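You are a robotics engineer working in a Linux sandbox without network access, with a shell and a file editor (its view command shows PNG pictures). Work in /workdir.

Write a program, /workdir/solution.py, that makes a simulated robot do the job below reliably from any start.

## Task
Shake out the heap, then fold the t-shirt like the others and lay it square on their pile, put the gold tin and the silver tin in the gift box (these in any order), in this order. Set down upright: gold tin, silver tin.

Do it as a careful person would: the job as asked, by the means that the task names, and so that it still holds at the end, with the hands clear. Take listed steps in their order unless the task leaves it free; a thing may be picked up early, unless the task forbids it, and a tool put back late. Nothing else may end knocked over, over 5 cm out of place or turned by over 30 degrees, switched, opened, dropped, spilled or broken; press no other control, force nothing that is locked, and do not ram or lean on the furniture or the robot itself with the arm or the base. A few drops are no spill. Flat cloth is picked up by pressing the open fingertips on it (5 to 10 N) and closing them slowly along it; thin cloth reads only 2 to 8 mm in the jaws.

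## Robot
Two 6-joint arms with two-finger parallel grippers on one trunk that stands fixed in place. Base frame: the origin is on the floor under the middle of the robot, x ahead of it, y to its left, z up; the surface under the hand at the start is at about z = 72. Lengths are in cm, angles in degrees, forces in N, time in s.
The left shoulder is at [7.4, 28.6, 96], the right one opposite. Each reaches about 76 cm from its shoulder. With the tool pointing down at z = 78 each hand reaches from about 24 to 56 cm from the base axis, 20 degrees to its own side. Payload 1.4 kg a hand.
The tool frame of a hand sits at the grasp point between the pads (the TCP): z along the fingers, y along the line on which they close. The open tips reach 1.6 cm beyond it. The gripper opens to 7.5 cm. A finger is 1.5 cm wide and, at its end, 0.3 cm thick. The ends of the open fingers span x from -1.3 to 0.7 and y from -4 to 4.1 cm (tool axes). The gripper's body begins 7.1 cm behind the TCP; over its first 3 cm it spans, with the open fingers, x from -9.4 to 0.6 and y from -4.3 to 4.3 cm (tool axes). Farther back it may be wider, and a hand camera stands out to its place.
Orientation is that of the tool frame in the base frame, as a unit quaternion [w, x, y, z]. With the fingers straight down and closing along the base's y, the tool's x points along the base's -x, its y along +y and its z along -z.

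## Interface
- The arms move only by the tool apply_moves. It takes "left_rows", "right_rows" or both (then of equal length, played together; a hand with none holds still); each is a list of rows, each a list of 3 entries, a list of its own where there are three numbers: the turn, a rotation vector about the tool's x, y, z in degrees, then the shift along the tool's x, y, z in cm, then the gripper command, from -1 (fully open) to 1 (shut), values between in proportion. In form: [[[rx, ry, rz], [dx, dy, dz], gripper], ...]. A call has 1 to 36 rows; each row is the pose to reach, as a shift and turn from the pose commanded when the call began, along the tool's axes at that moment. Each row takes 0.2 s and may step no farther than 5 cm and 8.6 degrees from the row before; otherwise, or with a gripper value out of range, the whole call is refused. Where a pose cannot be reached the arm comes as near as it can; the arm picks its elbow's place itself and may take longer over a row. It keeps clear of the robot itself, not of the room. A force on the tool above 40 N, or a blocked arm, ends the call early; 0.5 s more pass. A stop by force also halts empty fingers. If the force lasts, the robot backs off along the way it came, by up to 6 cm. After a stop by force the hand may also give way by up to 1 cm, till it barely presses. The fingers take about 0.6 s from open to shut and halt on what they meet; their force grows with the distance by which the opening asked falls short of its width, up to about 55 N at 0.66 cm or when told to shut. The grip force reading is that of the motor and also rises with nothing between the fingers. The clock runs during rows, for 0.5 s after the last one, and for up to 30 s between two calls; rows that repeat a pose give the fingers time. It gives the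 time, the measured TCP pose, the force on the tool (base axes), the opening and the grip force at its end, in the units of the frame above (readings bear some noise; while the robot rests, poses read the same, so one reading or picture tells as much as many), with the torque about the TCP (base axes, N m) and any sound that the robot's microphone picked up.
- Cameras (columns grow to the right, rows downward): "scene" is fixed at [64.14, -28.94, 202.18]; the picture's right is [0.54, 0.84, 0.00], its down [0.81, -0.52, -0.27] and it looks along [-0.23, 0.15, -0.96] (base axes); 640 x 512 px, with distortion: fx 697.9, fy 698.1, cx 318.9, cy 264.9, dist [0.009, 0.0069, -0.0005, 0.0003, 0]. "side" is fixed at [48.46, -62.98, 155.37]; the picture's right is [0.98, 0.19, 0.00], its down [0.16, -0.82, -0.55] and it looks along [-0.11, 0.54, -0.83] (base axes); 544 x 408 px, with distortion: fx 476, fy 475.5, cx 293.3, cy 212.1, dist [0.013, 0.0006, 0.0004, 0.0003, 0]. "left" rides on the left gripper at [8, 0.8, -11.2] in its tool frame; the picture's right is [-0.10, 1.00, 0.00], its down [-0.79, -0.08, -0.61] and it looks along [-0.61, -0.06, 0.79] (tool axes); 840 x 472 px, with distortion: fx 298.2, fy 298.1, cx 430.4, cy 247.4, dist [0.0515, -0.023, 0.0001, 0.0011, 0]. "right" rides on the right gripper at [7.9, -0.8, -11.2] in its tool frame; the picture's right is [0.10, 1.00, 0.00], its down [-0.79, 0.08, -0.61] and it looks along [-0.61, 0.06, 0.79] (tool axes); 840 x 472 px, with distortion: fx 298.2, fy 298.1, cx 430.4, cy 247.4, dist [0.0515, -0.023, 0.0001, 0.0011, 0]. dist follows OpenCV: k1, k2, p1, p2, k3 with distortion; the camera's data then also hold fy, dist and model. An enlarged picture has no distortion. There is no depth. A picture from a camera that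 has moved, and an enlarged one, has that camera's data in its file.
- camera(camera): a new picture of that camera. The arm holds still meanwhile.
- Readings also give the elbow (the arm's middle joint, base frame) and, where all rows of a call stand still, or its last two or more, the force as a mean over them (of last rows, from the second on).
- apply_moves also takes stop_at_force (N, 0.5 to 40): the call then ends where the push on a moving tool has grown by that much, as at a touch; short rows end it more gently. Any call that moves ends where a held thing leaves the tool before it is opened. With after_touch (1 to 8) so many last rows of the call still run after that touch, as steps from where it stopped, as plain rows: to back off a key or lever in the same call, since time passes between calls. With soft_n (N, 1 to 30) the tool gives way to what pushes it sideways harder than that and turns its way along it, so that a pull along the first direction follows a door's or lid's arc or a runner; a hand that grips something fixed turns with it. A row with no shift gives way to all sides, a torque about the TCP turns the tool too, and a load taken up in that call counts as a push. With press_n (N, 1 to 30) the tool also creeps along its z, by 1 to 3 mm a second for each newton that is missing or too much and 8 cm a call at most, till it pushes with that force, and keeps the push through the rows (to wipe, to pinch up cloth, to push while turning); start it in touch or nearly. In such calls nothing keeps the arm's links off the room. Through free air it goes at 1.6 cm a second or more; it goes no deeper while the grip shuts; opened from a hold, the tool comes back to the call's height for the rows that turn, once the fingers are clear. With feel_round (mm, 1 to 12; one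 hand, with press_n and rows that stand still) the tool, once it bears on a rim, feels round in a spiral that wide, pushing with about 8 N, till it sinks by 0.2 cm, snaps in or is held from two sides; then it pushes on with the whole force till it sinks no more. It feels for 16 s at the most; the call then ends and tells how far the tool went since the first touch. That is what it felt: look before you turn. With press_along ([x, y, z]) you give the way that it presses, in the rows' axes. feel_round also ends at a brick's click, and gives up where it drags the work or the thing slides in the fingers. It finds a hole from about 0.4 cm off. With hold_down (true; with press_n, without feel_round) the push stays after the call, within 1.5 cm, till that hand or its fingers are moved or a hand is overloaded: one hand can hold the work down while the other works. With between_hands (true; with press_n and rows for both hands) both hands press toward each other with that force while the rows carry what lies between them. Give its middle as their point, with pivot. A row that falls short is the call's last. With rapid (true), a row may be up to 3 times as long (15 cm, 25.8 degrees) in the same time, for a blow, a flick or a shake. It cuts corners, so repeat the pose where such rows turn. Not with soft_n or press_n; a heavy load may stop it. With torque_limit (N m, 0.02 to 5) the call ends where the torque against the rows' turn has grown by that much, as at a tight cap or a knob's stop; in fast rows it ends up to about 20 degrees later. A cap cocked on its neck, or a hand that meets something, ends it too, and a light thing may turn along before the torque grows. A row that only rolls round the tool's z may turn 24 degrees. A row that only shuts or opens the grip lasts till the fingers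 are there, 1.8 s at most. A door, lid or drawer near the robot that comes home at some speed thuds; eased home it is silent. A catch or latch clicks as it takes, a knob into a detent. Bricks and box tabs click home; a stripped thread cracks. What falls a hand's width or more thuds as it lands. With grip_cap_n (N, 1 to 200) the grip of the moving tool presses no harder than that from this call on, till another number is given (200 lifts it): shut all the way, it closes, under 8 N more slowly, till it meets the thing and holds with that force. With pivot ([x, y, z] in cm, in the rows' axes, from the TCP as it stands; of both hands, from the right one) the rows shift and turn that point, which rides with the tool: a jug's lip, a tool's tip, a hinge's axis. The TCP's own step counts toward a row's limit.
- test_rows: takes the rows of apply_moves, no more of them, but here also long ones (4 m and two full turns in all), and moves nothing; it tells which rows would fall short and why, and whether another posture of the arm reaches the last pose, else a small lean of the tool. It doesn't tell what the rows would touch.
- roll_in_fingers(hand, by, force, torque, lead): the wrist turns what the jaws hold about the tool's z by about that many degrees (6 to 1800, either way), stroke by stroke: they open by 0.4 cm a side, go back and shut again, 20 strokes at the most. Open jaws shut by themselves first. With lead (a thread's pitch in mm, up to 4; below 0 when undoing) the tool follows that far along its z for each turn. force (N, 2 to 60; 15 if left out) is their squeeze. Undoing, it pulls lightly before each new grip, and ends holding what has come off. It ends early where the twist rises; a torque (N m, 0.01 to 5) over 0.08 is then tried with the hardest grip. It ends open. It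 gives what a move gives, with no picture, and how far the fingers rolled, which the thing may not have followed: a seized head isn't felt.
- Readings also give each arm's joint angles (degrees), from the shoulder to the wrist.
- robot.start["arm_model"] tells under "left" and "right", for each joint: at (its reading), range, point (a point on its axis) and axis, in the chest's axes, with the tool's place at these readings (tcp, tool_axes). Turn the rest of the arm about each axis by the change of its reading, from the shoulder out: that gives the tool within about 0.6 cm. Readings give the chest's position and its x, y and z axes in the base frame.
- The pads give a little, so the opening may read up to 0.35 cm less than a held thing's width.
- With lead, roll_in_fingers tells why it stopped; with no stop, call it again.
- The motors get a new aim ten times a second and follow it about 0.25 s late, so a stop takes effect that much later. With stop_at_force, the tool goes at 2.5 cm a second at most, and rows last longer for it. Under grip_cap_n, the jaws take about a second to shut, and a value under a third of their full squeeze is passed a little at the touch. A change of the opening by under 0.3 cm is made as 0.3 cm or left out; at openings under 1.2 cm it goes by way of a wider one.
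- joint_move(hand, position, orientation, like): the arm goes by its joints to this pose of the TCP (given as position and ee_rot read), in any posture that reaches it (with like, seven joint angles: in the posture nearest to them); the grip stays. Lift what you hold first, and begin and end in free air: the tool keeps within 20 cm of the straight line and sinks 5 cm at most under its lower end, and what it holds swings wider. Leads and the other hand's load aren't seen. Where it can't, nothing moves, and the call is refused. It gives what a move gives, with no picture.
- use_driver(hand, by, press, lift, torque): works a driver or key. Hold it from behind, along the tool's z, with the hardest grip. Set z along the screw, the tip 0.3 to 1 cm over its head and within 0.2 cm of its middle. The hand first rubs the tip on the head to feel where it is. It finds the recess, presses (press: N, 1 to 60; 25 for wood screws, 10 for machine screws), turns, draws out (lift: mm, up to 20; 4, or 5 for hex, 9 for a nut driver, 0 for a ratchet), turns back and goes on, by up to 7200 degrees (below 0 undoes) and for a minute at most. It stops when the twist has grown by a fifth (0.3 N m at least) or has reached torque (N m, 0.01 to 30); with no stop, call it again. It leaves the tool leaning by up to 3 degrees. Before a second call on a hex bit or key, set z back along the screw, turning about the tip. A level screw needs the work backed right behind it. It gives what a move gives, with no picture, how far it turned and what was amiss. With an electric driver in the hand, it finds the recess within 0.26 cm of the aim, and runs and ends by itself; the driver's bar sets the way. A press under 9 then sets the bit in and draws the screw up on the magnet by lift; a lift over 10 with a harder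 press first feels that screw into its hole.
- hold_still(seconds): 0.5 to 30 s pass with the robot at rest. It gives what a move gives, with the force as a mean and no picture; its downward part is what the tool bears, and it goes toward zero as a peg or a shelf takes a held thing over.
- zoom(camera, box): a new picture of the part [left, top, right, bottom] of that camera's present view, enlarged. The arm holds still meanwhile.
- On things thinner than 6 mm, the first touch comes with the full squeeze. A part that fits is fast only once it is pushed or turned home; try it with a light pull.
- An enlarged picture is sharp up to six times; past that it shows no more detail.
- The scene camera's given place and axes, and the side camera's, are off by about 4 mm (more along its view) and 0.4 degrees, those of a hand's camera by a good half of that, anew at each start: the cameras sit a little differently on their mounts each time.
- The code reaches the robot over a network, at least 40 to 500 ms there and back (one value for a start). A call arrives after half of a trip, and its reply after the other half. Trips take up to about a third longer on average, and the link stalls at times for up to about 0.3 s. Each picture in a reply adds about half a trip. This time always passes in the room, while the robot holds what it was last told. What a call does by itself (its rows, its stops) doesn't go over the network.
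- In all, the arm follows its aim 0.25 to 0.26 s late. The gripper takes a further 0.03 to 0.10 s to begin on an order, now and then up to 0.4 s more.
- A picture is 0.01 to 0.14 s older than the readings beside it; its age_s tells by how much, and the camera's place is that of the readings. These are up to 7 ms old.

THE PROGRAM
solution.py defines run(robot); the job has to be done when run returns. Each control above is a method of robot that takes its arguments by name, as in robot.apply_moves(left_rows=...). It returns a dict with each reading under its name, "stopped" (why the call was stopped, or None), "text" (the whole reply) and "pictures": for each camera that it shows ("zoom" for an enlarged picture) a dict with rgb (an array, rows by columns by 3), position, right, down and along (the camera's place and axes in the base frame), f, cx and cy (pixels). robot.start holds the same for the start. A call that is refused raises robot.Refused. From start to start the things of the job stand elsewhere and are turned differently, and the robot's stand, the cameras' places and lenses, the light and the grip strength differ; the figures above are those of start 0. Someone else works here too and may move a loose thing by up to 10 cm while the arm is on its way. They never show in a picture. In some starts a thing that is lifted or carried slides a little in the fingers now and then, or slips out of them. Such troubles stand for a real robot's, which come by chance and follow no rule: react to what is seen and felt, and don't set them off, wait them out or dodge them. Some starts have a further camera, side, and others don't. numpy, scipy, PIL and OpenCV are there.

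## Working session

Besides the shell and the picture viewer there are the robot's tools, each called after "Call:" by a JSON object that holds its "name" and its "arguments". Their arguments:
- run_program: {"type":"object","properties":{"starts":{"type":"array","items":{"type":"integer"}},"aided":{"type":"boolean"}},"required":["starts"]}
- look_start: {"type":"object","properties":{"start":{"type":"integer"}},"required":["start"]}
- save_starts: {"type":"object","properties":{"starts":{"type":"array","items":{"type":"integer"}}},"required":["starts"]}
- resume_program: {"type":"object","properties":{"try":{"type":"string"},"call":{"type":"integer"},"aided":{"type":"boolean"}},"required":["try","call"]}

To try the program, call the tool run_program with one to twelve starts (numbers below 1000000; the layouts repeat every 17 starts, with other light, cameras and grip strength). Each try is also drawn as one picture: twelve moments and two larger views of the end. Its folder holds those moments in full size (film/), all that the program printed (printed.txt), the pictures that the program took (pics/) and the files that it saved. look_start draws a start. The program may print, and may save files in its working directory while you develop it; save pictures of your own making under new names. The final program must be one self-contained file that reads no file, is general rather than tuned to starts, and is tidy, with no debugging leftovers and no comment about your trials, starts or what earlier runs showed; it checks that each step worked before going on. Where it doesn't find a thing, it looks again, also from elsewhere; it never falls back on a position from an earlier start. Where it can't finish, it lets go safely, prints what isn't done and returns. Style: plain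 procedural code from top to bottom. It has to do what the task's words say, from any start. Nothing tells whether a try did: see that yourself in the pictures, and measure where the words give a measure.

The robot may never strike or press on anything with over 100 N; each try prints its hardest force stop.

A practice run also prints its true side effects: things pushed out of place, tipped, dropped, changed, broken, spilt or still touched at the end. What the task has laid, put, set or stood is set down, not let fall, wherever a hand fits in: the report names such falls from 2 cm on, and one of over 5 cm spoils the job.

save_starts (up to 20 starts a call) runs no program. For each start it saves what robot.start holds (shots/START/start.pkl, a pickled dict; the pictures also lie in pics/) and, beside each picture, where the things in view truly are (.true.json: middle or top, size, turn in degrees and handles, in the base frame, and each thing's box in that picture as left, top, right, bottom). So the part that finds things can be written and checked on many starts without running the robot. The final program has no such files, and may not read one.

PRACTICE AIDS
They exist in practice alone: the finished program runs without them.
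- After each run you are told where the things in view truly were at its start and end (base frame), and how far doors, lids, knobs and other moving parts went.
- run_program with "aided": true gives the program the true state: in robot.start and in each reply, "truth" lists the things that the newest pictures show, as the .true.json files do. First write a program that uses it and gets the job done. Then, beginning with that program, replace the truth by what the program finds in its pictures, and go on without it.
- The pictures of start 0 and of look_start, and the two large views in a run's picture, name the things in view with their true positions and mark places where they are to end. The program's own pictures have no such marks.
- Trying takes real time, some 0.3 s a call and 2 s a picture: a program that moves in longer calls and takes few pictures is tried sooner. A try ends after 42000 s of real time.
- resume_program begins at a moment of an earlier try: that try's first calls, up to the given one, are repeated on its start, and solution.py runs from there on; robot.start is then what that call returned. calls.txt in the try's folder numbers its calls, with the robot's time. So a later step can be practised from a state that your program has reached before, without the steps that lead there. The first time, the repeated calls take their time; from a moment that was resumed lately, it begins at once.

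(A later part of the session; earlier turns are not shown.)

```bash
cd /workdir && cat src/d_cloth.py
```

```text
# ----------------------------------------------------------- seeing the shirt

CLOTH = TABLE + 0.5
SHIRT_WIDTH = 34.6
WORD = 13.7  # the length of the word that is printed on the chest


def see_shirt(robot, level=CLOTH):
    """A map of the table and the shirt's patch on it."""
    zone = (MAP_X > place['edge'] - 1) & (depth_in(MAP, *place['pile'][:2], BOARD_SIZE) < -1)
    view = overview(robot, level, (abs(MAP_X - 52) < 14) & (abs(MAP_Y - place['middle']) < 22))
    for hand in (None, *HANDS):
        if hand and not holds(hand):
            more = top_view(look_at(robot, hand, (48, 25 * SIDE[hand] - 15), 38), level)
            view = np.where(np.isnan(more), view, more)
            park(robot, hand)
        found = patches(morph(cloth_colour(view) | badge(view), cv2.MORPH_CLOSE, 0.5) & zone, 60)
        if found:
            dump('shirt', view, found[:1])
            return view, found[0]
    raise Failed('the shirt was not found')


def tip_of(shirt, direction, hand=None):
    """The outermost point of the cloth in this direction, of those that the hand reaches."""
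    points = MAP[shirt & place['free']]
    if not len(points):
        raise Failed('no part of the shirt lies free')
    beyond = np.maximum(distance(points, (6, 30 * SIDE[hand])) - 64, 0) if hand else 0
    return points[np.argmax(points @ unit(direction) - 3 * beyond)]


def hem_corners(view, shirt):
    """The corners of a straight, square-ended far edge as long as the hem, or None."""
    bare = known(view) & ~shirt
    for turn in (0, 20, -20):
        corners = {hand: tip_of(shirt, turn + 35 * SIDE[hand]) for hand in HANDS}
        left, right = corners.values()
        angle = heading(left - right) - 90
        line = np.linspace(left, right, 30)[3:-3]
        straight = not (sample(bare, line - 2.5 * unit(angle)) | sample(shirt, line + 3.5 * unit(angle))).any()
        square = all(not sample(shirt, tip + turned((-8, 4 * SIDE[hand]), angle))
                     and not sample(bare, tip + turned((-9, -4 * SIDE[hand]), angle)) for hand, tip in corners.items())
        log('hem?', distance(left, right), straight, square)
        plain = not chest_is_up(view, shirt & (MAP_X > line[:, 0].mean() - 16))
        if 27 < distance(left, right) < 39 and abs(angle) < 30 and line[:, 0].mean() > 46 and straight and square and plain:
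            return corners
    return None


def collar_of_open_shirt(view, shirt):
    """Where the collar is if the shirt lies open, stretched away from the hands; else None."""
    def flaws(collar):
        down, across = collar[0] - MAP_X, abs(MAP_Y - collar[1])
        body = (across < SHIRT_WIDTH / 2 - 2.5) & (down > np.maximum(2.5, across - 5)) & (down < 26)
        around = (across > 29) | (down < 0.45 * across - 5)
        return ((body & pale(view, 0.55) & ~shirt).sum() + (around & shirt).sum()) / PIXELS ** 2

    top = tip_of(shirt, 0)[0]
    collar = min((np.array([top, place['middle'] + aside]) for aside in (0, 1.5, -1.5, 3, -3)), key=flaws)
    log('collar', collar, flaws(collar))
    return collar if flaws(collar) < 12 and max(54, place['edge'] + 23) < top < 67 else None


def lettering(view, shirt, rough):
    """The middle of what shows of the word on the chest, the direction toward the collar and the word's length."""
    inside = morph(shirt, cv2.MORPH_ERODE, 0.75) & known(view) & ~morph(badge(view), cv2.MORPH_DILATE, 1)
    plain = view[inside & teal(view), 0]
    found = plain.size and patches(morph(inside & (view[..., 0] > np.median(plain) + 0.2), cv2.MORPH_CLOSE, 1), 8)
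    if not found:
        return np.zeros(2), rough, 0
    points = MAP[found[0]]
    upward = rough + wrap(heading(np.linalg.svd(points - points.mean(0), full_matrices=False)[2][1]) - rough, 180)
    local = turned(points, -upward)
    log('word', np.ptp(local, axis=0), upward, rough)
    return turned((np.median(local[:, 0]), (local[:, 1].min() + local[:, 1].max()) / 2), upward), upward, np.ptp(local[:, 1])


def chest_of(view, shirt, rough):
    chest, upward, length = lettering(view, shirt, rough)
    if abs(length - WORD) > 2.5 or abs(upward - rough) > 25:
        raise Failed('the chest does not lie flat')
    return chest, upward


def chest_is_up(view, shirt):
    warm = (view[..., 0] > 1.15 * view[..., 2]) & (view[..., 0] > 0.35)
    return (warm & morph(shirt, cv2.MORPH_ERODE, 1)).sum() > PIXELS ** 2


def creases(view, chest, upward):
    """The area of the dark creases round the word on the chest."""
    light = view[teal(view) & (depth_in(MAP, chest, upward, (13, 13)) > 0), 1]
    return (light < 0.78 * np.median(np.append(light, 1))).sum() / PIXELS ** 2


def straight_edge(shirt, rough):
    """The middle, outward direction and length of the straight edge that faces about this way."""
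    border = MAP[shirt & ~morph(shirt, cv2.MORPH_ERODE, 0.25)]
    border = border[sample(shirt, border - 2 * unit(rough)) & ~sample(shirt, border + 1.5 * unit(rough))]
    heights = [border @ unit(angle) for angle in rough + np.arange(-24, 25, 2)]
    points = border[max((abs(h - level) < 0.8 for h in heights for level in h[::4]), key=np.sum)]
    along = np.linalg.svd(points - points.mean(0), full_matrices=False)[2][0]
    low, high = np.percentile((points - points.mean(0)) @ along, (1, 99))
    return points.mean(0) + along * (low + high) / 2, rough + wrap(heading(along) + 90 - rough, 180), high - low


def end_of(shirt, start, direction):
    """Where the cloth ends on the way from a point on it."""
    line = start + np.arange(0, 45, 0.125)[:, None] * unit(direction)
    return line[np.argmin(sample(shirt, line))]


# ---------------------------------------------------------- handling the shirt

misfit = {hand: np.zeros(2) for hand in HANDS}  # from the map to a hand's own readings, as last measured


def holds(hand):
    return aimed[hand][OPENING] == 0 and gap(hand) > 0.06


def fingertips(hand):
    return position(hand)[:2] + 1.6 * rotation(aimed[hand])[:2, 2]


def carry(robot, *legs, **options):
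    go(robot, *legs, **options)
    if not all(holds(hand) for hand in HANDS if hand in legs[-1]):
        raise Failed('the shirt slipped out')


def measure_misfit(robot, hand, view, spot, level):
    """How far from its place on the map the hand's own camera sees the cloth round the spot."""
    near, reach = np.round(spot * PIXELS) / PIXELS, 4.5
    seen = sample(top_view(snap(robot, hand), level), near + grid(10))
    mapped = sample(view, near + grid(10 + reach))
    weight = np.exp(-distance(grid(10), (0, 0)) / 3.5) * known(seen)
    cost = sum(cv2.matchTemplate(np.float32(known(mapped) & (teal(mapped) == cloth)),
                                 np.float32(weight * (teal(seen) != cloth)), cv2.TM_CCORR) for cloth in (True, False))
    misfit[hand] = -grid(reach).reshape(-1, 2)[np.argmin(cost + 0.5 * distance(grid(reach), (0, 0)) ** 2)]
    log('misfit', hand, spot, misfit[hand], cost.min())
    if not teal(seen).any():
        raise Failed('the shirt is not where it was seen')
    return misfit[hand]


def on_table(hand, spot, yaw=None, tilt=0):
    """The pose with both fingertips on the table round the spot."""
    bearing = outward(hand, spot) if yaw is None else yaw
    return tips_on(at(hand, (*spot, TABLE + 2), bearing, tilt), TABLE)


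def pinch(robot, view, poses, width=3.0, force=6, pinned=(0, 0), level=CLOTH):
    """Looks from close above, presses the open fingertips on the cloth and closes them along it; False at a miss.

    The finger that lies in the pinned direction stays where it is while the other one closes.
    """
    spots = {hand: pose[:2] + 1.6 * rotation(pose)[:2, 2] for hand, pose in poses.items()}
    go(robot, *({hand: shifted(pose, (0, 0, up), 7.5) for hand, pose in poses.items()} for up in (10, 5)))
    poses = {hand: shifted(pose, (*measure_misfit(robot, hand, view, spots[hand], level), 0), width)
             for hand, pose in poses.items()}

    def jaws(opening, press, up=0):
        by = (*np.multiply(pinned, (width - opening) / 2), up)
        return {hand: pressing(hand, shifted(pose, by, opening), press) for hand, pose in poses.items()}

    move(robot, {**jaws(width, 0, 3.2), 'rows': 2})
    move(robot, poses, jaws(width, force - 1), {**jaws(width, force - 0.5), 'rows': 2},
         {**jaws(0, force + 1), 'rows': round(3 + width)}, {**jaws(0, force - 1), 'rows': 3}, jaws(0, 0, 2.5), step=1.3)
    missed = [hand for hand in poses if not holds(hand) or gap(hand) > 1.3 + width / 4]
    if missed:
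        let_go(robot, *missed)
    return not missed


def take_tip(robot, view, shirt, hand, tip, width=3.0, yaw=None):
    """Pinches the cloth just inside the tip, and farther in after a miss."""
    for reach in (4, 9, 14):
        spot = MAP[shirt & (distance(MAP, tip) < reach)].mean(0)
        if pinch(robot, view, {hand: on_table(hand, spot, yaw)}, width):
            return
    raise Failed('the fingers did not catch the cloth')


def abreast(centre, z, width, angle=0, jaws=12):
    """The hands side by side across the angle, turned toward each other by jaws."""
    return {hand: facing(hand, (*(centre + SIDE[hand] * width / 2 * unit(angle + 90)), z), angle - SIDE[hand] * jaws)
            for hand in HANDS}


def lifted(up, *hands):
    return {hand: here(hand, (0, 0, up)) for hand in hands}


def apart():
    return float(np.linalg.norm(position('left') - position('right')))


def set_down(robot):
    """Lays what the hands hold of the shirt on the free part of the table, and parks them."""
    if all(map(holds, HANDS)):
        move(robot, {'left': here('left', opening=4), 'rows': 2}, {'left': here('left', (0, 6, 6), 4)})
    park(robot, *(hand for hand in HANDS if not holds(hand)))
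    for hand in filter(holds, HANDS):
        spot = (47, place['middle'] + 10)
        for _ in range(3):
            if move(robot, lifted(8, hand), {hand: at(hand, (spot[0], position(hand)[1], 132))},
                    {hand: at(hand, (*spot, 125))}, {hand: at(hand, (*spot, TABLE + 7))}):
                break
        let_go(robot, hand)
        park(robot, hand)
        place['on the pile'] = False


def shake(robot, *hands):
    play(robot, {hand: [shifted(aimed[hand], (0, 0, -10)), aimed[hand]] * 2 for hand in hands}, rapid=True)


# ------------------------------------------------------------- shaking it out

def take_heap(robot):
    _, heap = see_shirt(robot)
    depth = cv2.distanceTransform(np.uint8(heap), cv2.DIST_L2, 3)
    top = at('right', (*MAP[depth == depth.max()][0], TABLE + 5.5), opening=4)
    move(robot, {'right': shifted(top, (0, 0, 12))}, {'right': top, 'rows': 4}, {'right': shifted(top, opening=0)})


def draw_out(robot):
    """The right hand shakes the shirt and trails it over the table, which leaves a corner at the far end."""
    x, start = max(42, place['edge'] + 13), min(place['middle'] + 20, 10)
    carry(robot, lifted(12, 'right'), {'right': at('right', (x, (start + position('right')[1]) / 2, 131))})
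    shake(robot, 'right')
    carry(robot, {'right': at('right', (x, start, 126))}, {'right': at('right', (x, start - 51, TABLE + 5))})
    return see_shirt(robot)


def lower(robot, width):
    """Brings the hands down on the table, with the cloth between them slack."""
    near = max(place['edge'] + 7, 31)
    go(robot, abreast((near - 1, place['middle']), 80, width - 3), abreast((near, place['middle']), 76, width - 4))


def take_far_corners(robot):
    """Ends with two corners that lie far apart in the hands."""
    if all(map(holds, HANDS)):
        lower(robot, max(apart(), 32))
    elif holds('left'):
        x = max(42, place['edge'] + 13)
        go(robot, lifted(8, 'left'), {'left': at('left', (x, place['middle'], 125))},
           {'left': at('left', (x, place['middle'] + 18, TABLE + 4))})
    if holds('left'):
        let_go(robot, 'left')
    park(robot, *(hand for hand in HANDS if not holds(hand)))
    if not holds('right'):
        view, shirt = see_shirt(robot)
        take_tip(robot, view, shirt, 'right', tip_of(shirt, -70, 'right'), 4)
    for wanted in (52, 42, 0):
        view, shirt = draw_out(robot)
        tip = tip_of(shirt, 90)
        hand = 'left' if distance(tip, position('right')) > wanted + 2 else 'right'
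        log('strip', distance(tip, position('right')), 'held', which(position('right')), 'tip', which(tip))
        if hand == 'right':
            let_go(robot, 'right')
        take_tip(robot, view, shirt, hand, tip, 4)
        if hand == 'left':
            return


def pull_taut(robot):
    carry(robot, lifted(8, *HANDS), abreast((48, place['middle']), 123, max(apart() - 2, 32)))
    while reading['right_ft_force'][1] - reading['left_ft_force'][1] < 7 and apart() < 53:
        carry(robot, abreast((48, place['middle']), 123, apart() + 4.5))
    log('spread', apart(), reading['right_ft_force'][1] - reading['left_ft_force'][1])
    return apart() - 1


def spread(robot, width, far, drop):
    """Both hands shake the hanging shirt and lay it on the table from far away toward the robot."""
    shake(robot, *HANDS)
    carry(robot, abreast((far, place['middle']), TABLE + drop, width), {'rows': 2},
          abreast((far - 33, place['middle']), TABLE + drop - 31, width), step=4)
    view = see_shirt(robot)
    log('LAID', width, [which(position(hand)) for hand in HANDS])
    return view


def swap_hands(robot):
    """Turns the shirt round: both sleeves are laid to the left and each is taken by the other hand."""
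    near = np.array([max(place['edge'] + 5, 32), min(place['middle'] + 22, 10)])
    far = np.array([56, near[1] - 9])
    carry(robot, lifted(8, *HANDS), abreast((46, place['middle']), 121, 28),
          *({'left': at('left', (near[0], y, z), tilt=32), 'right': at('right', (far[0], y - 9, z))}
            for y, z in ((-18, 116), (near[1] - 19, 93), (near[1], 76))))
    let_go(robot, *HANDS)
    park(robot, *HANDS)
    for hand, spot, way, yaw in (('right', near, 113, 0), ('left', far, 45, None)):
        view, shirt = see_shirt(robot)
        tip = tip_of(shirt & (distance(MAP, spot) < distance(MAP[shirt], spot).min() + 8), way)
        log('swap', which(tip))
        take_tip(robot, view, shirt, hand, tip, yaw=yaw)
        if hand == 'right':
            carry(robot, lifted(6, 'right'), {'right': facing('right', (near[0] + 1, far[1] - 21, 82), 0)})


def take_instead(robot, view, shirt, tips):
    for hand, tip in tips.items():
        log('take', hand, which(tip))
        let_go(robot, hand)
        take_tip(robot, view, shirt, hand, tip)


def take_hem(robot):
    """The hands take turns at the farthest tip till they hold the sleeves, which lays the hem out straight."""
    hand = None
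    for _ in range(5):
        width = pull_taut(robot)
        view, shirt = spread(robot, width, np.clip(place['edge'] + 35, 61, 67), 41)
        corners, tip = hem_corners(view, shirt), tip_of(shirt, 0)
        lower(robot, width)
        if corners:
            take_instead(robot, view, shirt, corners)
            return
        hand = OTHER[hand] if hand else min(HANDS, key=lambda hand: distance(tip, position(hand)))
        if not reaches(robot, hand, on_table(hand, tip - (4, SIDE[hand]))):
            hand = OTHER[hand]
        take_instead(robot, view, shirt, {hand: tip_of(shirt, 0, hand)})
    raise Failed('the hem was not found')


def open_out(robot):
    """Ends with the shirt on its chest and the hem's corners in the hands; gives the collar's place."""
    take_far_corners(robot)
    take_hem(robot)
    for _ in range(4):
        carry(robot, lifted(8, *HANDS), abreast((48, place['middle']), 123, SHIRT_WIDTH - 2))
        view, shirt = spread(robot, SHIRT_WIDTH - 2, np.clip(place['edge'] + 28, 58, 61), 49)
        collar = collar_of_open_shirt(view, shirt)
        if chest_is_up(view, shirt):
            sleeves = shirt & (MAP_X > tip_of(shirt, 0)[0] - 15)
            lower(robot, SHIRT_WIDTH)
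            take_instead(robot, view, shirt, {hand: tip_of(sleeves, 65 * SIDE[hand], hand) for hand in HANDS})
            swap_hands(robot)
            take_hem(robot)
        elif collar is not None:
            return collar
    raise Failed('the shirt did not open out')


# -------------------------------------------------------------------- folding

def fold_in_half(robot, collar):
    """Lays the hem short of the collar, then as much farther as it takes to make the shirt as long as the others."""
    ends = dict.fromkeys(HANDS, collar - (4, 0))

    def hem(back, z, slack):
        return {hand: abreast(ends[hand] - (back, 0), z, SHIRT_WIDTH - slack, jaws=0)[hand] for hand in HANDS}

    carry(robot, hem(18, 93, 0.6), step=3)
    carry(robot, hem(3, 83, 0.6), hem(0, 77, 1.5), step=3)
    _, shirt = see_shirt(robot)
    fold, angle, _ = straight_edge(shirt, 180)
    top = MAP_X[shirt & (abs(MAP_Y - collar[1]) < 6)].max(initial=0)
    for hand in HANDS:
        excess = top - fold[0] + 0.17 * SIDE[hand] * np.clip(angle - 180, -5, 5) - (PILE_SIZE[0] - 2.8)
        ends[hand] = ends[hand] + (np.clip(2 * excess, 0, 7), 0)
    log('hem', top, fold, angle, ends)
    carry(robot, hem(0, 76.5, 2), step=2)
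    carry(robot, hem(0, 75, 2.6))
    let_go(robot, *HANDS)
    park(robot, *HANDS)


def see_half_fold(robot, rough):
    view, shirt = see_shirt(robot)
    middle, angle, length = straight_edge(shirt, rough)
    depths = [distance(end_of(shirt, start, angle + 180), start) + 2
              for start in middle + turned([(-2, -10), (-2, 0), (-2, 10)], angle)]
    log('HALF', middle, angle, length, depths)
    if length < 27 or min(depths) < 19 or max(depths) > 27.5:
        raise Failed('the fold across the shirt is crooked')
    return view, shirt, middle, angle


def turn_over(robot):
    """Lifts the halved shirt by its fold and draws it over the table's edge, which lays it smooth with the chest up."""
    view, shirt, middle, angle = see_half_fold(robot, 180)
    ends = {hand: end_of(shirt, middle + turned((-3, -15.3 * SIDE[hand]), angle), angle) for hand in HANDS}
    if not pinch(robot, view, {hand: on_table(hand, end, -90 * SIDE[hand]) for hand, end in ends.items()}, 4):
        raise Failed('the fingers did not catch the fold')
    edge, y = place['edge'], place['middle'] + 2
    brink, fold = max(edge - 8, 16), np.array([max(56.5, edge + 24.5), y + 2.5])
    low = np.interp(edge - brink, (3, 7), (93.5, 90))

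    def hands(centre, z, angle=0, slack=0):
        return abreast(centre, z, SHIRT_WIDTH - 1.6 - slack, angle, 90)

    carry(robot, hands((42, y - 2), 90, slack=2), hands((38, y), 101), step=3.5)
    move(robot, hands((brink, y), 101), hands((brink, y), low), step=3.5)
    carry(robot, hands((edge + 5, y), low - 2), hands((edge / 2 + 27, y), low - 7, 4), hands((49, y + 0.5), 78.5, 12),
          hands(fold - 2 * unit(20), 74.5, 20, 1), hands(fold, 74.2, 20, 2), hands(fold - 1.5 * unit(20), 74.2, 20, 3),
          step=2.5)
    let_go(robot, *HANDS)
    park(robot, *HANDS)


GRIP = {'left': 3.0, 'right': 18.3}  # where the hands hold the shirt's side, from the fold across it
ASLANT = -105  # the collar's direction while the folded shirt waits on the table


def take_side_line(robot):
    """Takes both ends of the line along which the shirt's left side is to be folded under."""
    view, shirt, _, angle = see_half_fold(robot, 20)
    chest, _ = chest_of(view, shirt, angle + 180)
    foot = end_of(shirt, chest + (PILE_SIZE[1] / 2 + 0.4) * unit(angle + 90), angle)
    log('side line', foot, chest)
    for hand, yaws, tilt in (('left', (0, -8, -16), 0), ('right', (0,), 22)):
        poses = [on_table(hand, foot - GRIP[hand] * unit(angle), angle + yaw, tilt) for yaw in yaws]
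        if not pinch(robot, view, {hand: min(poses, key=lambda pose: max(pose[TILT], 30))}, 7, 8):
            raise Failed('the fingers did not catch the side')
        if hand == 'left':
            carry(robot, {hand: tips_on(at(hand, (*fingertips(hand), TABLE + 4), -65, 32, 55), TABLE + 1.5)})


def side_line(target, out, up, taut=2.0):
    """The hands along a line that runs with the target's length, so far out from its middle and above it."""
    centre, direction, level = target
    poses = {}
    for hand in HANDS:
        spot = centre + turned((GRIP[hand] - PILE_SIZE[0] / 2 - SIDE[hand] * taut / 2, out), direction) + misfit[hand]
        ahead = outward(hand, spot)
        if hand == 'left':
            lean = (np.interp(level + up, (TABLE + 4, PILE_TOP + 2), (19, 38)), min(ahead, -55))
        else:
            lean = (20, ahead + np.interp(up, (12, 32), (50, 15)))
        yaw = yaw_of(hand) + wrap(direction - yaw_of(hand), 180)
        poses[hand] = tips_on(facing(hand, (*spot, level + up + 1), yaw, *lean), level + up)
    return poses


def fold_sides(robot, target, out, high):
    """Lays the hanging shirt away from the robot and then back over itself, so that both sides end up under the chest.

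    The hands turn round so far out and so high; the higher, the wider the shirt stays.
    """
    touch = out - 14.2 + 0.36 * high
    carry(robot, side_line(target, touch - 11, 32), {'rows': 2}, step=4)
    for way in (((touch, 24.5), (out - 0.5, high + 1), (out, high)), ((out + 7 - high / 2, 11.5), (3.5, 5.3), (-5.4, 3.5))):
        carry(robot, *(side_line(target, *where) for where in way), step=2.5)


def leave_folded(robot, target):
    """The hands ease their pull, and the fingers open on their way out, which smooths the cloth that they held."""
    def moved(hand, along, out, up, opening=None):
        return here(hand, (*turned((SIDE[hand] * along, out), target[1]), up), opening)

    carry(robot, side_line(target, -5.4, 2.2, 0.5))
    pull = np.subtract(reading['left_ft_force'], reading['right_ft_force'])[:2] @ unit(target[1]) / 2
    move(robot, {hand: moved(hand, np.clip(0.5 * pull, 0, 4), 0, 0) for hand in HANDS}, step=2)
    move(robot, {**{hand: moved(hand, 0, -5.2, 0.5, 5) for hand in HANDS}, 'rows': 4})
    move(robot, {hand: moved(hand, 0, 2, 6) for hand in HANDS}, step=2)
    park(robot, *HANDS)


def see_packet(robot):
    """The map, the folded shirt's patch on it, its direction, and its middle as seen from the word on its chest."""
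    view, shirt = see_shirt(robot, TABLE + 1.5)
    chest, upward, length = lettering(view, shirt, ASLANT)
    chest = chest + (WORD - length) / 2 * unit(upward + 90)
    _, angle, _ = fit_rectangle(2.0 * shirt - 1, (24, 20), MAP[shirt].mean(0), 3, upward + np.arange(-5, 6, 5), 2.5)
    local = turned(MAP[shirt] - chest, -angle)
    low, high = local.min(0), local.max(0)
    log('PACKET', chest, angle, 'print', upward, 'along', low[0], high[0], 'near', low[1], 'far', high[1],
        'fill', 100 * len(local) / PIXELS ** 2 / (high - low).prod(), 'crease', creases(view, chest, upward))
    zoom(robot, 'packet', chest, TABLE + 2, ('scene',))
    if (length < 9.5 or abs(high[0] - low[0] - PILE_SIZE[0]) > 2.6 or abs(low[1] + PILE_SIZE[1] / 2) > 3
            or creases(view, chest, upward) > 7):
        raise Failed('the folded shirt is not square')
    return view, shirt, chest, angle, (low[0] + high[0]) / 2, upward


def fold_on_table(robot):
    """Folds the shirt beside the place to which the pile is brought; gives its middle."""
    fold_in_half(robot, open_out(robot))
    turn_over(robot)
    target = np.array([max(place['edge'] + 14, 44), place['middle'] + 13]), ASLANT, TABLE
    try:
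        take_side_line(robot)
        misfit.update(dict.fromkeys(HANDS, np.zeros(2)))
        carry(robot, lifted(8, *HANDS), side_line((target[0], ASLANT - 15, TABLE), 0, 27), step=3)
        fold_sides(robot, target, 17, 21)
    except Failed:
        set_down(robot)
        raise
    leave_folded(robot, target)
    return MAP[see_packet(robot)[1]].mean(0)
```

```bash
cd /workdir && cat src/b_vision.py src/c_things.py
```

```text
# ------------------------------------------------------------------ vision
# Pictures are redrawn as maps of a level plane; what a camera doesn't show is NaN.

PIXELS = 4
MAP_X, MAP_Y = np.meshgrid(np.arange(-40, 100, 1 / PIXELS), np.arange(-110, 70, 1 / PIXELS), indexing='ij')
MAP = np.stack([MAP_X, MAP_Y], -1).astype(np.float32)


def turned(points, degrees):
    c, s = unit(degrees)
    return np.asarray(points, float) @ np.array([[c, s], [-s, c]])


def distance(a, b):
    return np.linalg.norm(np.asarray(a)[..., :2] - np.asarray(b)[..., :2], axis=-1)


def project(picture, points):
    offset = np.asarray(points, np.float32) - np.float32(picture['position'])
    depth = offset @ np.float32(picture['along'])
    depth = np.where(depth < 1, np.nan, depth)
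    x, y = offset @ np.float32(picture['right']) / depth, offset @ np.float32(picture['down']) / depth
    k1, k2, p1, p2, k3 = picture.get('dist', (0, 0, 0, 0, 0))
    r2 = x * x + y * y
    scale = np.where(r2 > 3.2, np.nan, 1 + r2 * (k1 + r2 * (k2 + r2 * k3)))
    u = x * scale + 2 * p1 * x * y + p2 * (r2 + 2 * x * x)
    v = y * scale + p1 * (r2 + 2 * y * y) + 2 * p2 * x * y
    return np.stack([picture['cx'] + picture['f'] * u, picture['cy'] + picture.get('fy', picture['f']) * v], -1)


def balanced(rgb):
    """The colours scaled so that the light table is white."""
    rgb = cv2.GaussianBlur(rgb, (0, 0), 0.7).astype(np.float32)
    some = rgb[::4, ::4].reshape(-1, 3)
    some = some[some.min(1) > 0.6 * some.max(1)]
    return rgb / np.median(some[some.sum(1) >= np.percentile(some.sum(1), 60)], 0)


def blank_gripper(picture, hand):
    half = gap(hand) / 2
    finger = [(0.9, -0.2, 1.9), (0.9, 0.5, 1.9), (-1.5, -0.2, 1.9), (1, 3.4, -5), (1, -0.3, -6), (-5, -0.3, -4)]
    parts = [[(x, side * (half + y), z) for x, y, z in finger] for side in (1, -1)]
    parts.append([(x, side * max(4.6, half + 3.2), z) for side in (1, -1) for x, z in ((1, -5.8), (-1, -9), (-6, -4))])
    for part in parts:
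        pixels = project(picture, position(hand) + np.array(part) @ measured_axes(hand).T)
        outline = cv2.convexHull(np.int32(pixels[~np.isnan(pixels).any(1)]))
        cv2.fillConvexPoly(picture['colour'], outline, (np.nan,) * 3)


def snap(robot, camera):
    picture = dict(robot.camera(camera=camera)['pictures'][camera])
    picture['colour'] = balanced(picture['rgb'])
    if camera in HANDS:
        blank_gripper(picture, camera)
    return picture


def top_view(picture, z):
    pixels = project(picture, np.dstack([MAP, np.full_like(MAP[..., 0], z)]))
    return cv2.remap(picture['colour'], np.nan_to_num(pixels, nan=-99).astype(np.float32), None, cv2.INTER_LINEAR,
                     borderValue=(np.nan,) * 3)


def known(view):
    return ~np.isnan(view[..., 0])


def teal(view):
    r, g, b = np.moveaxis(view, -1, 0)
    return (g - r > 0.18 * (g + r)) & (b > 0.8 * g) & (b < 1.2 * g) & (g > 0.05)


def red(view):
    r, g, b = np.moveaxis(view, -1, 0)
    return (r > 1.7 * g) & (r > 1.7 * b) & (g < 1.45 * b) & (r > 0.12)


def ochre(view):
    """The gold tin, the wooden board and the badge on the shirts."""
    r, g, b = np.moveaxis(view, -1, 0)
    return (r > 1.45 * b) & (g > 1.2 * b) & (r > 1.03 * g) & (r < 1.7 * g) & (r > 0.15)


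def pale(view, least=0.6):
    return (view.min(-1) > 0.75 * view.max(-1)) & (view.mean(-1) > least)


def morph(mask, operation, radius):
    size = 2 * int(round(radius * PIXELS)) + 1
    disc = cv2.getStructuringElement(cv2.MORPH_ELLIPSE, (size, size))
    return cv2.morphologyEx(mask.astype(np.uint8), operation, disc) > 0


def patches(mask, least):
    """The connected patches of at least that area, largest first, with their holes filled."""
    outlines = cv2.findContours(mask.astype(np.uint8), cv2.RETR_EXTERNAL, cv2.CHAIN_APPROX_NONE)[0]
    outlines = [o for o in outlines if cv2.contourArea(o) >= least * PIXELS ** 2]
    return [cv2.drawContours(np.zeros(mask.shape, np.uint8), [o], -1, 1, -1) > 0
            for o in sorted(outlines, key=cv2.contourArea, reverse=True)]


def sample(image, points):
    index = np.round((np.asarray(points) - MAP[0, 0]) * PIXELS).astype(int)
    return image[np.clip(index[..., 0], 0, image.shape[0] - 1), np.clip(index[..., 1], 0, image.shape[1] - 1)]


def grid(reach):
    steps = np.arange(-int(reach * PIXELS), int(reach * PIXELS) + 1) / PIXELS
    return np.stack(np.meshgrid(steps, steps, indexing='ij'), -1)


def depth_in(points, centre, angle, size):
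    """How far the points lie inside a rectangle; below zero outside it."""
    return np.min(np.array(size) / 2 - abs(turned(points - np.asarray(centre), -angle)), -1)


def fit_rectangle(score, size, near, reach, angles, band=1.5):
    """The centre, angle and quality of the rectangle with most score inside and least outside its border.

    Only a band along the border counts; with none, the whole inside does.
    """
    offsets = grid(int(math.hypot(*size) / 2 + 2))
    near = np.round(np.asarray(near[:2], float) * PIXELS) / PIXELS
    window = np.nan_to_num(sample(score, near + grid(offsets.max() + reach))).astype(np.float32)

    def best_at(angle):
        depth = depth_in(offsets, (0, 0), angle, size)
        kernel = np.float32(np.clip(3 * depth, -1, 1) * np.clip(band - abs(depth), 0, 1) if band else depth > 0)
        response = cv2.matchTemplate(window, kernel, cv2.TM_CCORR) / abs(kernel).sum()
        return near + grid(reach).reshape(-1, 2)[response.argmax()], float(angle), float(response.max())

    rough = max(map(best_at, angles), key=lambda fit: fit[2])
    return max(map(best_at, rough[1] + np.arange(-3, 3.1, 0.5)), key=lambda fit: fit[2])


# ------------------------------------------------------ tray, box and tins

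TRAY_SIZE, TRAY_FLOOR = (27.0, 15.0), 72.4
BOX_SIZE, BOX_FLOOR, BOX_RIM = (12.5, 12.5), 72.8, 77.4
TIN_RADIUS, TIN_HEIGHT = 2.05, 5.8


def footprint(picture, colour, low, high):
    """1 under an upright thing of this colour, -1 beside it and 0 where the picture doesn't tell."""
    views = [top_view(picture, z) for z in (low, high)]
    beside = (known(views[0]) & ~colour(views[0])) | (known(views[1]) & ~colour(views[1]))
    return (colour(views[0]) & colour(views[1])).astype(np.float32) - beside


def find_box(picture, near=None):
    score = footprint(picture, red, TRAY_FLOOR + 0.2, BOX_RIM)
    guesses = [MAP[patch].mean(0) for patch in patches(score > 0, 40)[:4]] if near is None else [near]
    fits = [fit_rectangle(score, BOX_SIZE, guess, 11, range(-45, 45, 5)) for guess in guesses]
    best = max(fits, key=lambda fit: fit[2], default=None)
    return best if best and best[2] > (0.62 if near is None else 0.35) else None


def find_tray(picture, near, angles):
    view = top_view(picture, TRAY_FLOOR + 0.3)
    around = view.mean(-1)[(distance(MAP, near) < 24) & pale(view, 0.3)]
    light = np.percentile(around, 70) if len(around) else 1
    score = np.clip((0.68 - view.mean(-1) / light) / 0.15, -1, 1) * (view.min(-1) > 0.6 * view.max(-1))
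    fit = fit_rectangle(score, TRAY_SIZE, near, 12, angles)
    return fit if fit[2] > 0.25 else None


def find_tin(picture, kind, near, reach):
    """The middle of the gold or the silver tin, from the outline of its lid, sides and foot, or None."""
    eye, lid = np.array(picture['position']), TRAY_FLOOR + TIN_HEIGHT
    view = top_view(picture, lid)
    slopes = np.stack(np.gradient(cv2.GaussianBlur(np.log(view + 0.1), (0, 0), 0.6), axis=(0, 1)), -1)
    spots = np.round(np.asarray(near[:2]) * PIXELS) / PIXELS + grid(reach)

    def edge(angle, depth):
        points = eye[:2] + (spots + TIN_RADIUS * unit(angle) - eye[:2]) * (eye[2] - lid) / (eye[2] - lid + depth)
        slope = np.nan_to_num(sample(slopes, points))
        across, along = (np.linalg.norm(slope @ unit(angle + turn), axis=-1) for turn in (0, 90))
        return (across - along) / (np.hypot(across, along) + 0.05)

    outline = [(angle, 0) for angle in range(0, 360, 15)]
    if eye[2] < lid + 30:
        front = heading(eye[:2] - near[:2])
        outline += [(front + side * 80, depth) for side in (1, -1) for depth in (1, 2, 3, 4, 5)]
        outline += [(front + angle, TIN_HEIGHT) for angle in range(-75, 76, 15)]
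    colour = ochre(view) if kind == 'gold' else pale(view, 0.15 if eye[2] < lid + 30 else 0.42)
    share = np.mean([sample(colour, spots + 1.4 * unit(angle)) for angle in range(0, 360, 30)], 0)
    score = np.mean([edge(*point) for point in outline], 0) * np.clip(share / 0.6, 0, 1)
    log('tin', kind, score.max())
    return spots[score > 0.95 * score.max()].mean(0) if score.max() > 0.25 else None


def find_edge(view, tray):
    """The direction across the table's near edge and the edge's distance from the robot's axis."""
    shade = np.where(pale(view, 0.2), np.log(view.mean(-1) + 0.05), np.nan)
    along = np.arange(-45, 45, 0.5)[:, None]
    steps = []
    for angle in range(round(tray[1]) - 28, round(tray[1]) + 29):
        across = tray[0] @ unit(angle) + np.arange(-32, -10, 0.25)[:, None, None]
        lines = sample(shade, across * unit(angle) + (along + tray[0] @ unit(angle + 90)) * unit(angle + 90))
        rises = np.clip(np.minimum(lines[6:], lines[5:-1]) - np.maximum(lines[:-6], lines[1:-5]), -0.2, 0.2)
        seam = np.clip(lines[5:-1] - np.fmin(lines[2:-4], lines[3:-3]), 0, 0.2)
        score = np.nansum((rises + seam) * (lines[6:] > -0.35), 1)
        steps.append((score.max(), angle, float(across[score.argmax() + 3, 0, 0])))
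    return max(steps)[1:]


# ----------------------------------------------------------- pile and table

PILE_SIZE, PILE_TOP = (24.4, 21.5), 78.8
BOARD_SIZE, BOARD_TOP = (30.0, 25.0), 72.6


def cloth_colour(view):
    """The shirts' teal with their print."""
    plain = teal(view)
    return plain | (known(view) & morph(plain, cv2.MORPH_CLOSE, 0.75))


def badge(view):
    return morph(ochre(view) & morph(teal(view), cv2.MORPH_CLOSE, 5), cv2.MORPH_OPEN, 0.5)


def find_pile(picture, near=None):
    """The middle of the pile and the direction from its badge to its collar, or None."""
    score = footprint(picture, lambda view: cloth_colour(view) | badge(view), BOARD_TOP + 1, PILE_TOP - 1)
    if near is None:
        board = morph(ochre(top_view(picture, BOARD_TOP)), cv2.MORPH_OPEN, 0.25)
        found = patches(score > 0, 200)
        if not found:
            return None
        near = MAP[max(found, key=lambda patch: (morph(patch, cv2.MORPH_DILATE, 5) & ~patch & board).sum())].mean(0)
    centre, angle, quality = fit_rectangle(score, (23, 23), near, 9, range(-45, 45, 5))
    mark = badge(top_view(picture, PILE_TOP)) & (depth_in(MAP, centre, angle, (23, 23)) > 0)
    if quality < 0.2 or mark.sum() < 4 * PIXELS ** 2:
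        return None
    upward = heading(centre - MAP[mark].mean(0))
    return fit_rectangle(score, PILE_SIZE, centre, 3, upward + wrap(angle - upward, 90) + np.arange(-5, 6, 5))


def arm_shadow(picture, z):
    """The part of the map that the arms hide from a fixed camera."""
    shadow = np.zeros(MAP_X.shape, np.uint8)
    eye = np.array(picture['position'])
    for hand in HANDS:
        axes = measured_axes(hand)
        wrist = position(hand) - 4.4 * axes[:, 0] - 14 * axes[:, 2]
        elbow = np.array(reading[hand + '_elbow'])
        chain = [(6, 30 * SIDE[hand], 96), elbow, wrist - 8 * axes[:, 2], wrist, wrist + axes @ (12, 0, 2)]
        for point in np.vstack([np.linspace(a, b, 10) for a, b in zip(chain, chain[1:])]):
            scale = (eye[2] - z) / max(eye[2] - point[2], 10)
            row, column = (eye[:2] + (point[:2] - eye[:2]) * scale - MAP[0, 0]) * PIXELS
            cv2.circle(shadow, (int(column), int(row)), int(6 * scale * PIXELS), 1, -1)
    return shadow > 0


def overview(robot, z, wanted):
    """The scene camera's map, filled in from the side camera where it lacks something wanted."""
    view = np.full((*MAP_X.shape, 3), np.nan, np.float32)
    for camera in ('scene', 'side'):
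        if camera in place['cameras'] and (wanted & ~known(view)).sum() > 8 * PIXELS ** 2:
            picture = snap(robot, camera)
            more = top_view(picture, z)
            fresh = ~known(view) & (~arm_shadow(picture, z) | cloth_colour(more) | badge(more))
            view[fresh] = more[fresh]
    return view


# ------------------------------------------------------------------ survey

def look_at(robot, hand, spot, height=29):
    """A picture from a hand that stands back from the spot, so that its fingers don't hide it."""
    bearing = outward(hand, spot)
    out = np.clip(distance(spot, (6, 30 * SIDE[hand])) - 0.6 * height, 26, 50)
    pose = at(hand, (*(np.array([6, 30 * SIDE[hand]]) + out * unit(bearing)), TABLE + height), bearing, 20, 0, 7.5)
    move(robot, {hand: here(hand, (0, 0, max(0, 88 - position(hand)[2])))}, {hand: pose})
    return snap(robot, hand)


def locate_tray(robot, near=None):
    """The tray's middle and the direction from its tins to its box."""
    for camera in ('scene', 'left', 'right'):
        picture = snap(robot, camera) if camera == 'scene' else look_at(robot, camera, (45, 0) if near is None else near)
        box = find_box(picture)
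        guess = box[0] if box else near
        tray = None if guess is None else find_tray(picture, guess, range(-90, 90, 5))
        if camera in HANDS:
            park(robot, camera)
        if tray:
            return tray
    raise Failed('the tray was not found')


def locate_pile(robot):
    for bearing in (-45, -15, -80, -115):
        picture = look_at(robot, 'right', (6, -30) + 52 * unit(bearing))
        rough = find_pile(picture)
        pile = rough and find_pile(look_at(robot, 'right', rough[0]), rough[0])
        if pile:
            return pile[:2]
    raise Failed('the pile was not found')


def survey(robot):
    """Finds the tray, the table's edge, the pile and what else stands in the way."""
    place['cameras'] = list(robot.start['pictures'])
    park(robot, *HANDS)
    tray = place['tray'] = locate_tray(robot)
    place['tray home'] = rim_of((tray[0], max(tray[1], -9)))
    place['slant'], place['edge'] = find_edge(top_view(snap(robot, 'scene'), TABLE), tray)
    table = MAP @ unit(place['slant']) > place['edge'] + 2
    view = overview(robot, TABLE + 1.5, table & (MAP_X < 85) & (MAP_Y > 0) & (MAP_Y < 45))
    unsure = ~known(view)  # a hand's camera may be off by some cm along its view
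    view = np.where(np.isnan(view), top_view(look_at(robot, 'left', (55, 28), 40), TABLE + 1.5), view)
    view = np.where(np.isnan(view), top_view(look_at(robot, 'left', (36, 26), 36), TABLE + 1.5), view)
    striking = (view.mean(-1) < 0.42) | (view.min(-1) < 0.6 * view.max(-1))
    things = morph(striking & ~cloth_colour(view), cv2.MORPH_OPEN, 0.75)
    things &= table & (depth_in(MAP, *tray[:2], TRAY_SIZE) < -3) & (MAP_Y > tray[0][1])
    things |= np.roll(things & unsure, 5 * PIXELS, 0)
    place['things'] = MAP[::3, ::3][things[::3, ::3]]
    dump('survey', view, [things])
    park(robot, 'left')


# -------------------------------------------------------------------- tray

RIM = (0.2 - TRAY_SIZE[0] / 2, 0)


def rim_of(tray):
    """The place on the near rim where the tray is held, and the tray's direction."""
    return np.array([*(tray[0] + turned(RIM, tray[1])), tray[1]])


def tray_passes(start, end, room):
    """Whether the tray clears the other things while its rim goes straight from start to end."""
    return not any((depth_in(place['things'], rim[:2] - turned(RIM, rim[2]), rim[2], TRAY_SIZE) > -room).any()
                   for rim in np.linspace(start, end, 9)[1:])


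def tray_route(start, end):
    """The rim's way round the other things, with one bend as far to the left as may be."""
    low, high = sorted((start[1], end[1]))
    for room in (1.5, 0.5):
        for y in np.arange(high, low - 0.1, -1.5):
            bend = np.array([max(start[0], end[0]), y, 0])
            if tray_passes(start, bend, room) and tray_passes(bend, end, room):
                return [bend, end]
    return None


def tray_parking():
    """A free place for the tray's rim, as far from the middle of the table as the left arm reaches."""
    spots = [np.array([x, y, 0]) for x in np.arange(40, 63, 1.5) for y in np.arange(8, 38, 1.5)
             if distance((x, y), (6, 30)) < 56]
    for spot in sorted(spots, key=lambda spot: -spot[1] - 0.25 * spot[0]):
        if tray_passes(spot, spot, 2.5) and tray_route(rim_of(place['tray']), spot):
            return spot
    raise Failed('there is no free place for the tray')


def slide_tray(robot, goal, leeway):
    """Takes the tray by its near rim and slides it till the rim is at the goal."""
    def pose(rim, lift=0, opening=None):
        tilt = np.interp(rim[0], (20, 28), (-16, -0.1))
        return tips_on(at('left', (*rim[:2], TABLE + 3), max(rim[2], -9), tilt, -90, opening), TRAY_FLOOR + lift)

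    for _ in range(7):
        rim = start = rim_of(place['tray'])
        if distance(place['tray'][0], goal[:2] - turned(RIM, goal[2])) < leeway and abs(rim[2] - goal[2]) < 9:
            return
        for _ in range(3):
            move(robot, {'left': pose(rim, 14, 7.5)}, {'left': pose(rim, 7, 7.5)})
            seen = find_tray(snap(robot, 'left'), place['tray'][0], np.arange(-40, 41, 5) + rim[2])
            place['tray'] = seen or place['tray']
            rim, before = rim_of(place['tray']), rim
            if distance(rim, before) < 3:
                break
        end = goal + (rim - start) * (1, 1, 0) * (distance(rim, start) < 3)
        pressed = pressing('left', pose(rim, 0, 3), 3)
        move(robot, {'left': pose(rim, 6.5, 3), 'rows': 3}, {'left': pose(rim, 2.5, 3)})
        move(robot, {'left': pose(rim, 0, 3)}, {'left': pressed}, {'left': shifted(pressed, opening=0), 'rows': 4},
             {'left': pose(rim, 0.5, 0)}, step=1.2)
        if 0.1 < gap('left') < 0.8:
            legs = [{'left': pose(bend + end - goal, 0.6)} for bend in tray_route(rim + goal - end, goal) or [goal]]
            if move(robot, *legs, step=2, turn=4):
                move(robot, {**legs[-1], 'rows': 2})
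        held = np.array([*position('left')[:2], yaw_of('left') + 90])
        let_go(robot, 'left')
        park(robot, 'left')
        place['tray'] = locate_tray(robot, held[:2] - turned(RIM, held[2]))
        log('tray', place['tray'], goal)
    raise Failed('the tray did not get to its place')


def clear_table(robot):
    """Slides the tray aside, which leaves room for the shirt between the arms."""
    slide_tray(robot, tray_parking(), 4.5)
    things = place['things'][place['things'][:, 0] < 68]
    place['middle'] = np.clip(things[:, 1].min(initial=place['tray'][0][1] - TRAY_SIZE[1] / 2) - 28, -17, -10)
    place['free'] = ((MAP_X > max(place['edge'] + 1, 23)) & (MAP_Y < place['middle'] + 28)
                     & (depth_in(MAP, *place['tray'][:2], TRAY_SIZE) < -1))


# -------------------------------------------------------------------- tins

def locate_tin(robot, kind):
    centre = place['tray'][0]
    for camera in ('scene', 'left', 'right'):
        picture = snap(robot, camera) if camera == 'scene' else look_at(robot, camera, centre)
        tin, box = find_tin(picture, kind, centre, 22), find_box(picture)
        if camera in HANDS:
            park(robot, camera)
        if tin is not None and box:
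            return tin, box, find_tin(picture, 'silver' if kind == 'gold' else 'gold', centre, 22)
    raise Failed('the %s tin was not found' % kind)


def in_box(tin, box):
    return tin is not None and depth_in(tin, *box[:2], BOX_SIZE) > 1


def grip_bearings(hand, tin, box, other):
    """Bearings, first those at which the open fingers pass farthest from the box and the other tin."""
    def room(bearing):
        fingers = np.array([tin + side * 3.8 * unit(bearing + 90) for side in (1, -1)])
        from_tin = 9 if other is None else distance(fingers, other).min() - TIN_RADIUS
        return min(2.5, from_tin, -depth_in(fingers, *box[:2], BOX_SIZE).max())

    straight = outward(hand, tin)
    return sorted(straight + np.arange(-100, 101, 10), key=lambda bearing: abs(bearing - straight) / 80 - room(bearing))


def put_tin_in_box(robot, kind):
    grip = TRAY_FLOOR + TIN_HEIGHT - 1
    for _ in range(5):
        tin, box, other = locate_tin(robot, kind)
        if in_box(tin, box):
            return
        hand = min(HANDS, key=lambda hand: distance(box[0], (6, 30 * SIDE[hand])))
        if max(distance(spot, (6, 30 * SIDE[hand])) for spot in (tin, box[0])) > 64:
            raise Failed('the tin or the box is out of reach')
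        bearing = outward(hand, box[0])
        spread = 7 / (1.6 + abs(unit(bearing - box[1])).max())
        offset = spread * unit(bearing)
        if in_box(other, box):
            offset = max((offset, -offset), key=lambda offset: distance(box[0] + offset, other))
        tilt = max(0, *(at(hand, (*spot, grip + 7))[TILT] for spot in (tin, box[0] + offset)))

        def pose(spot, z, yaw, opening=np.nan):
            return np.array([*spot, z, yaw, tilt, 0, opening])

        bearings = [b for b in grip_bearings(hand, tin, box, other) if joint_margin(hand, pose(tin, grip + 5, b)) > 6]
        taking = next((b for b in bearings if reaches(robot, hand, pose(tin - (0.5, 0), grip - 0.5, b))), bearing)
        move(robot, {hand: pose(tin, grip + 12, taking, 7.5)}, {hand: pose(tin, grip + 5, taking)})
        seen = find_tin(snap(robot, hand), kind, tin, 3.5)
        if seen is not None:
            move(robot, {hand: pose(seen, grip + 4, taking, 6.8)}, {hand: pose(seen, grip, taking)}, step=2)
        if seen is not None and np.linalg.norm(position(hand) - (*seen, grip)) < 1.3:
            move(robot, {hand: here(hand, opening=0), 'rows': 5}, grip_cap_n=25)
            taken_at = position(hand)[2]
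            if abs(gap(hand) - 2 * TIN_RADIUS) < 0.7 and move(
                    robot, {hand: here(hand, (0, 0, 7))}, {hand: pose(box[0] + offset, taken_at + 7, bearing)}, step=2.5):
                box = find_box(snap(robot, hand), box[0]) or box
                move(robot, {hand: pose(box[0] + offset, taken_at + 6.5, bearing)})
                down = pose(box[0] + offset, taken_at + BOX_FLOOR - TRAY_FLOOR, bearing)
                move(robot, {hand: down}, {hand: pressing(hand, down, 2)}, step=1.5)
            move(robot, {hand: here(hand, opening=max(5.4, gap(hand)))}, grip_cap_n=200)
            move(robot, {hand: here(hand, (0, 0, 8))}, step=2.5)
        park(robot, hand)
    raise Failed('the %s tin did not get into the box' % kind)
```

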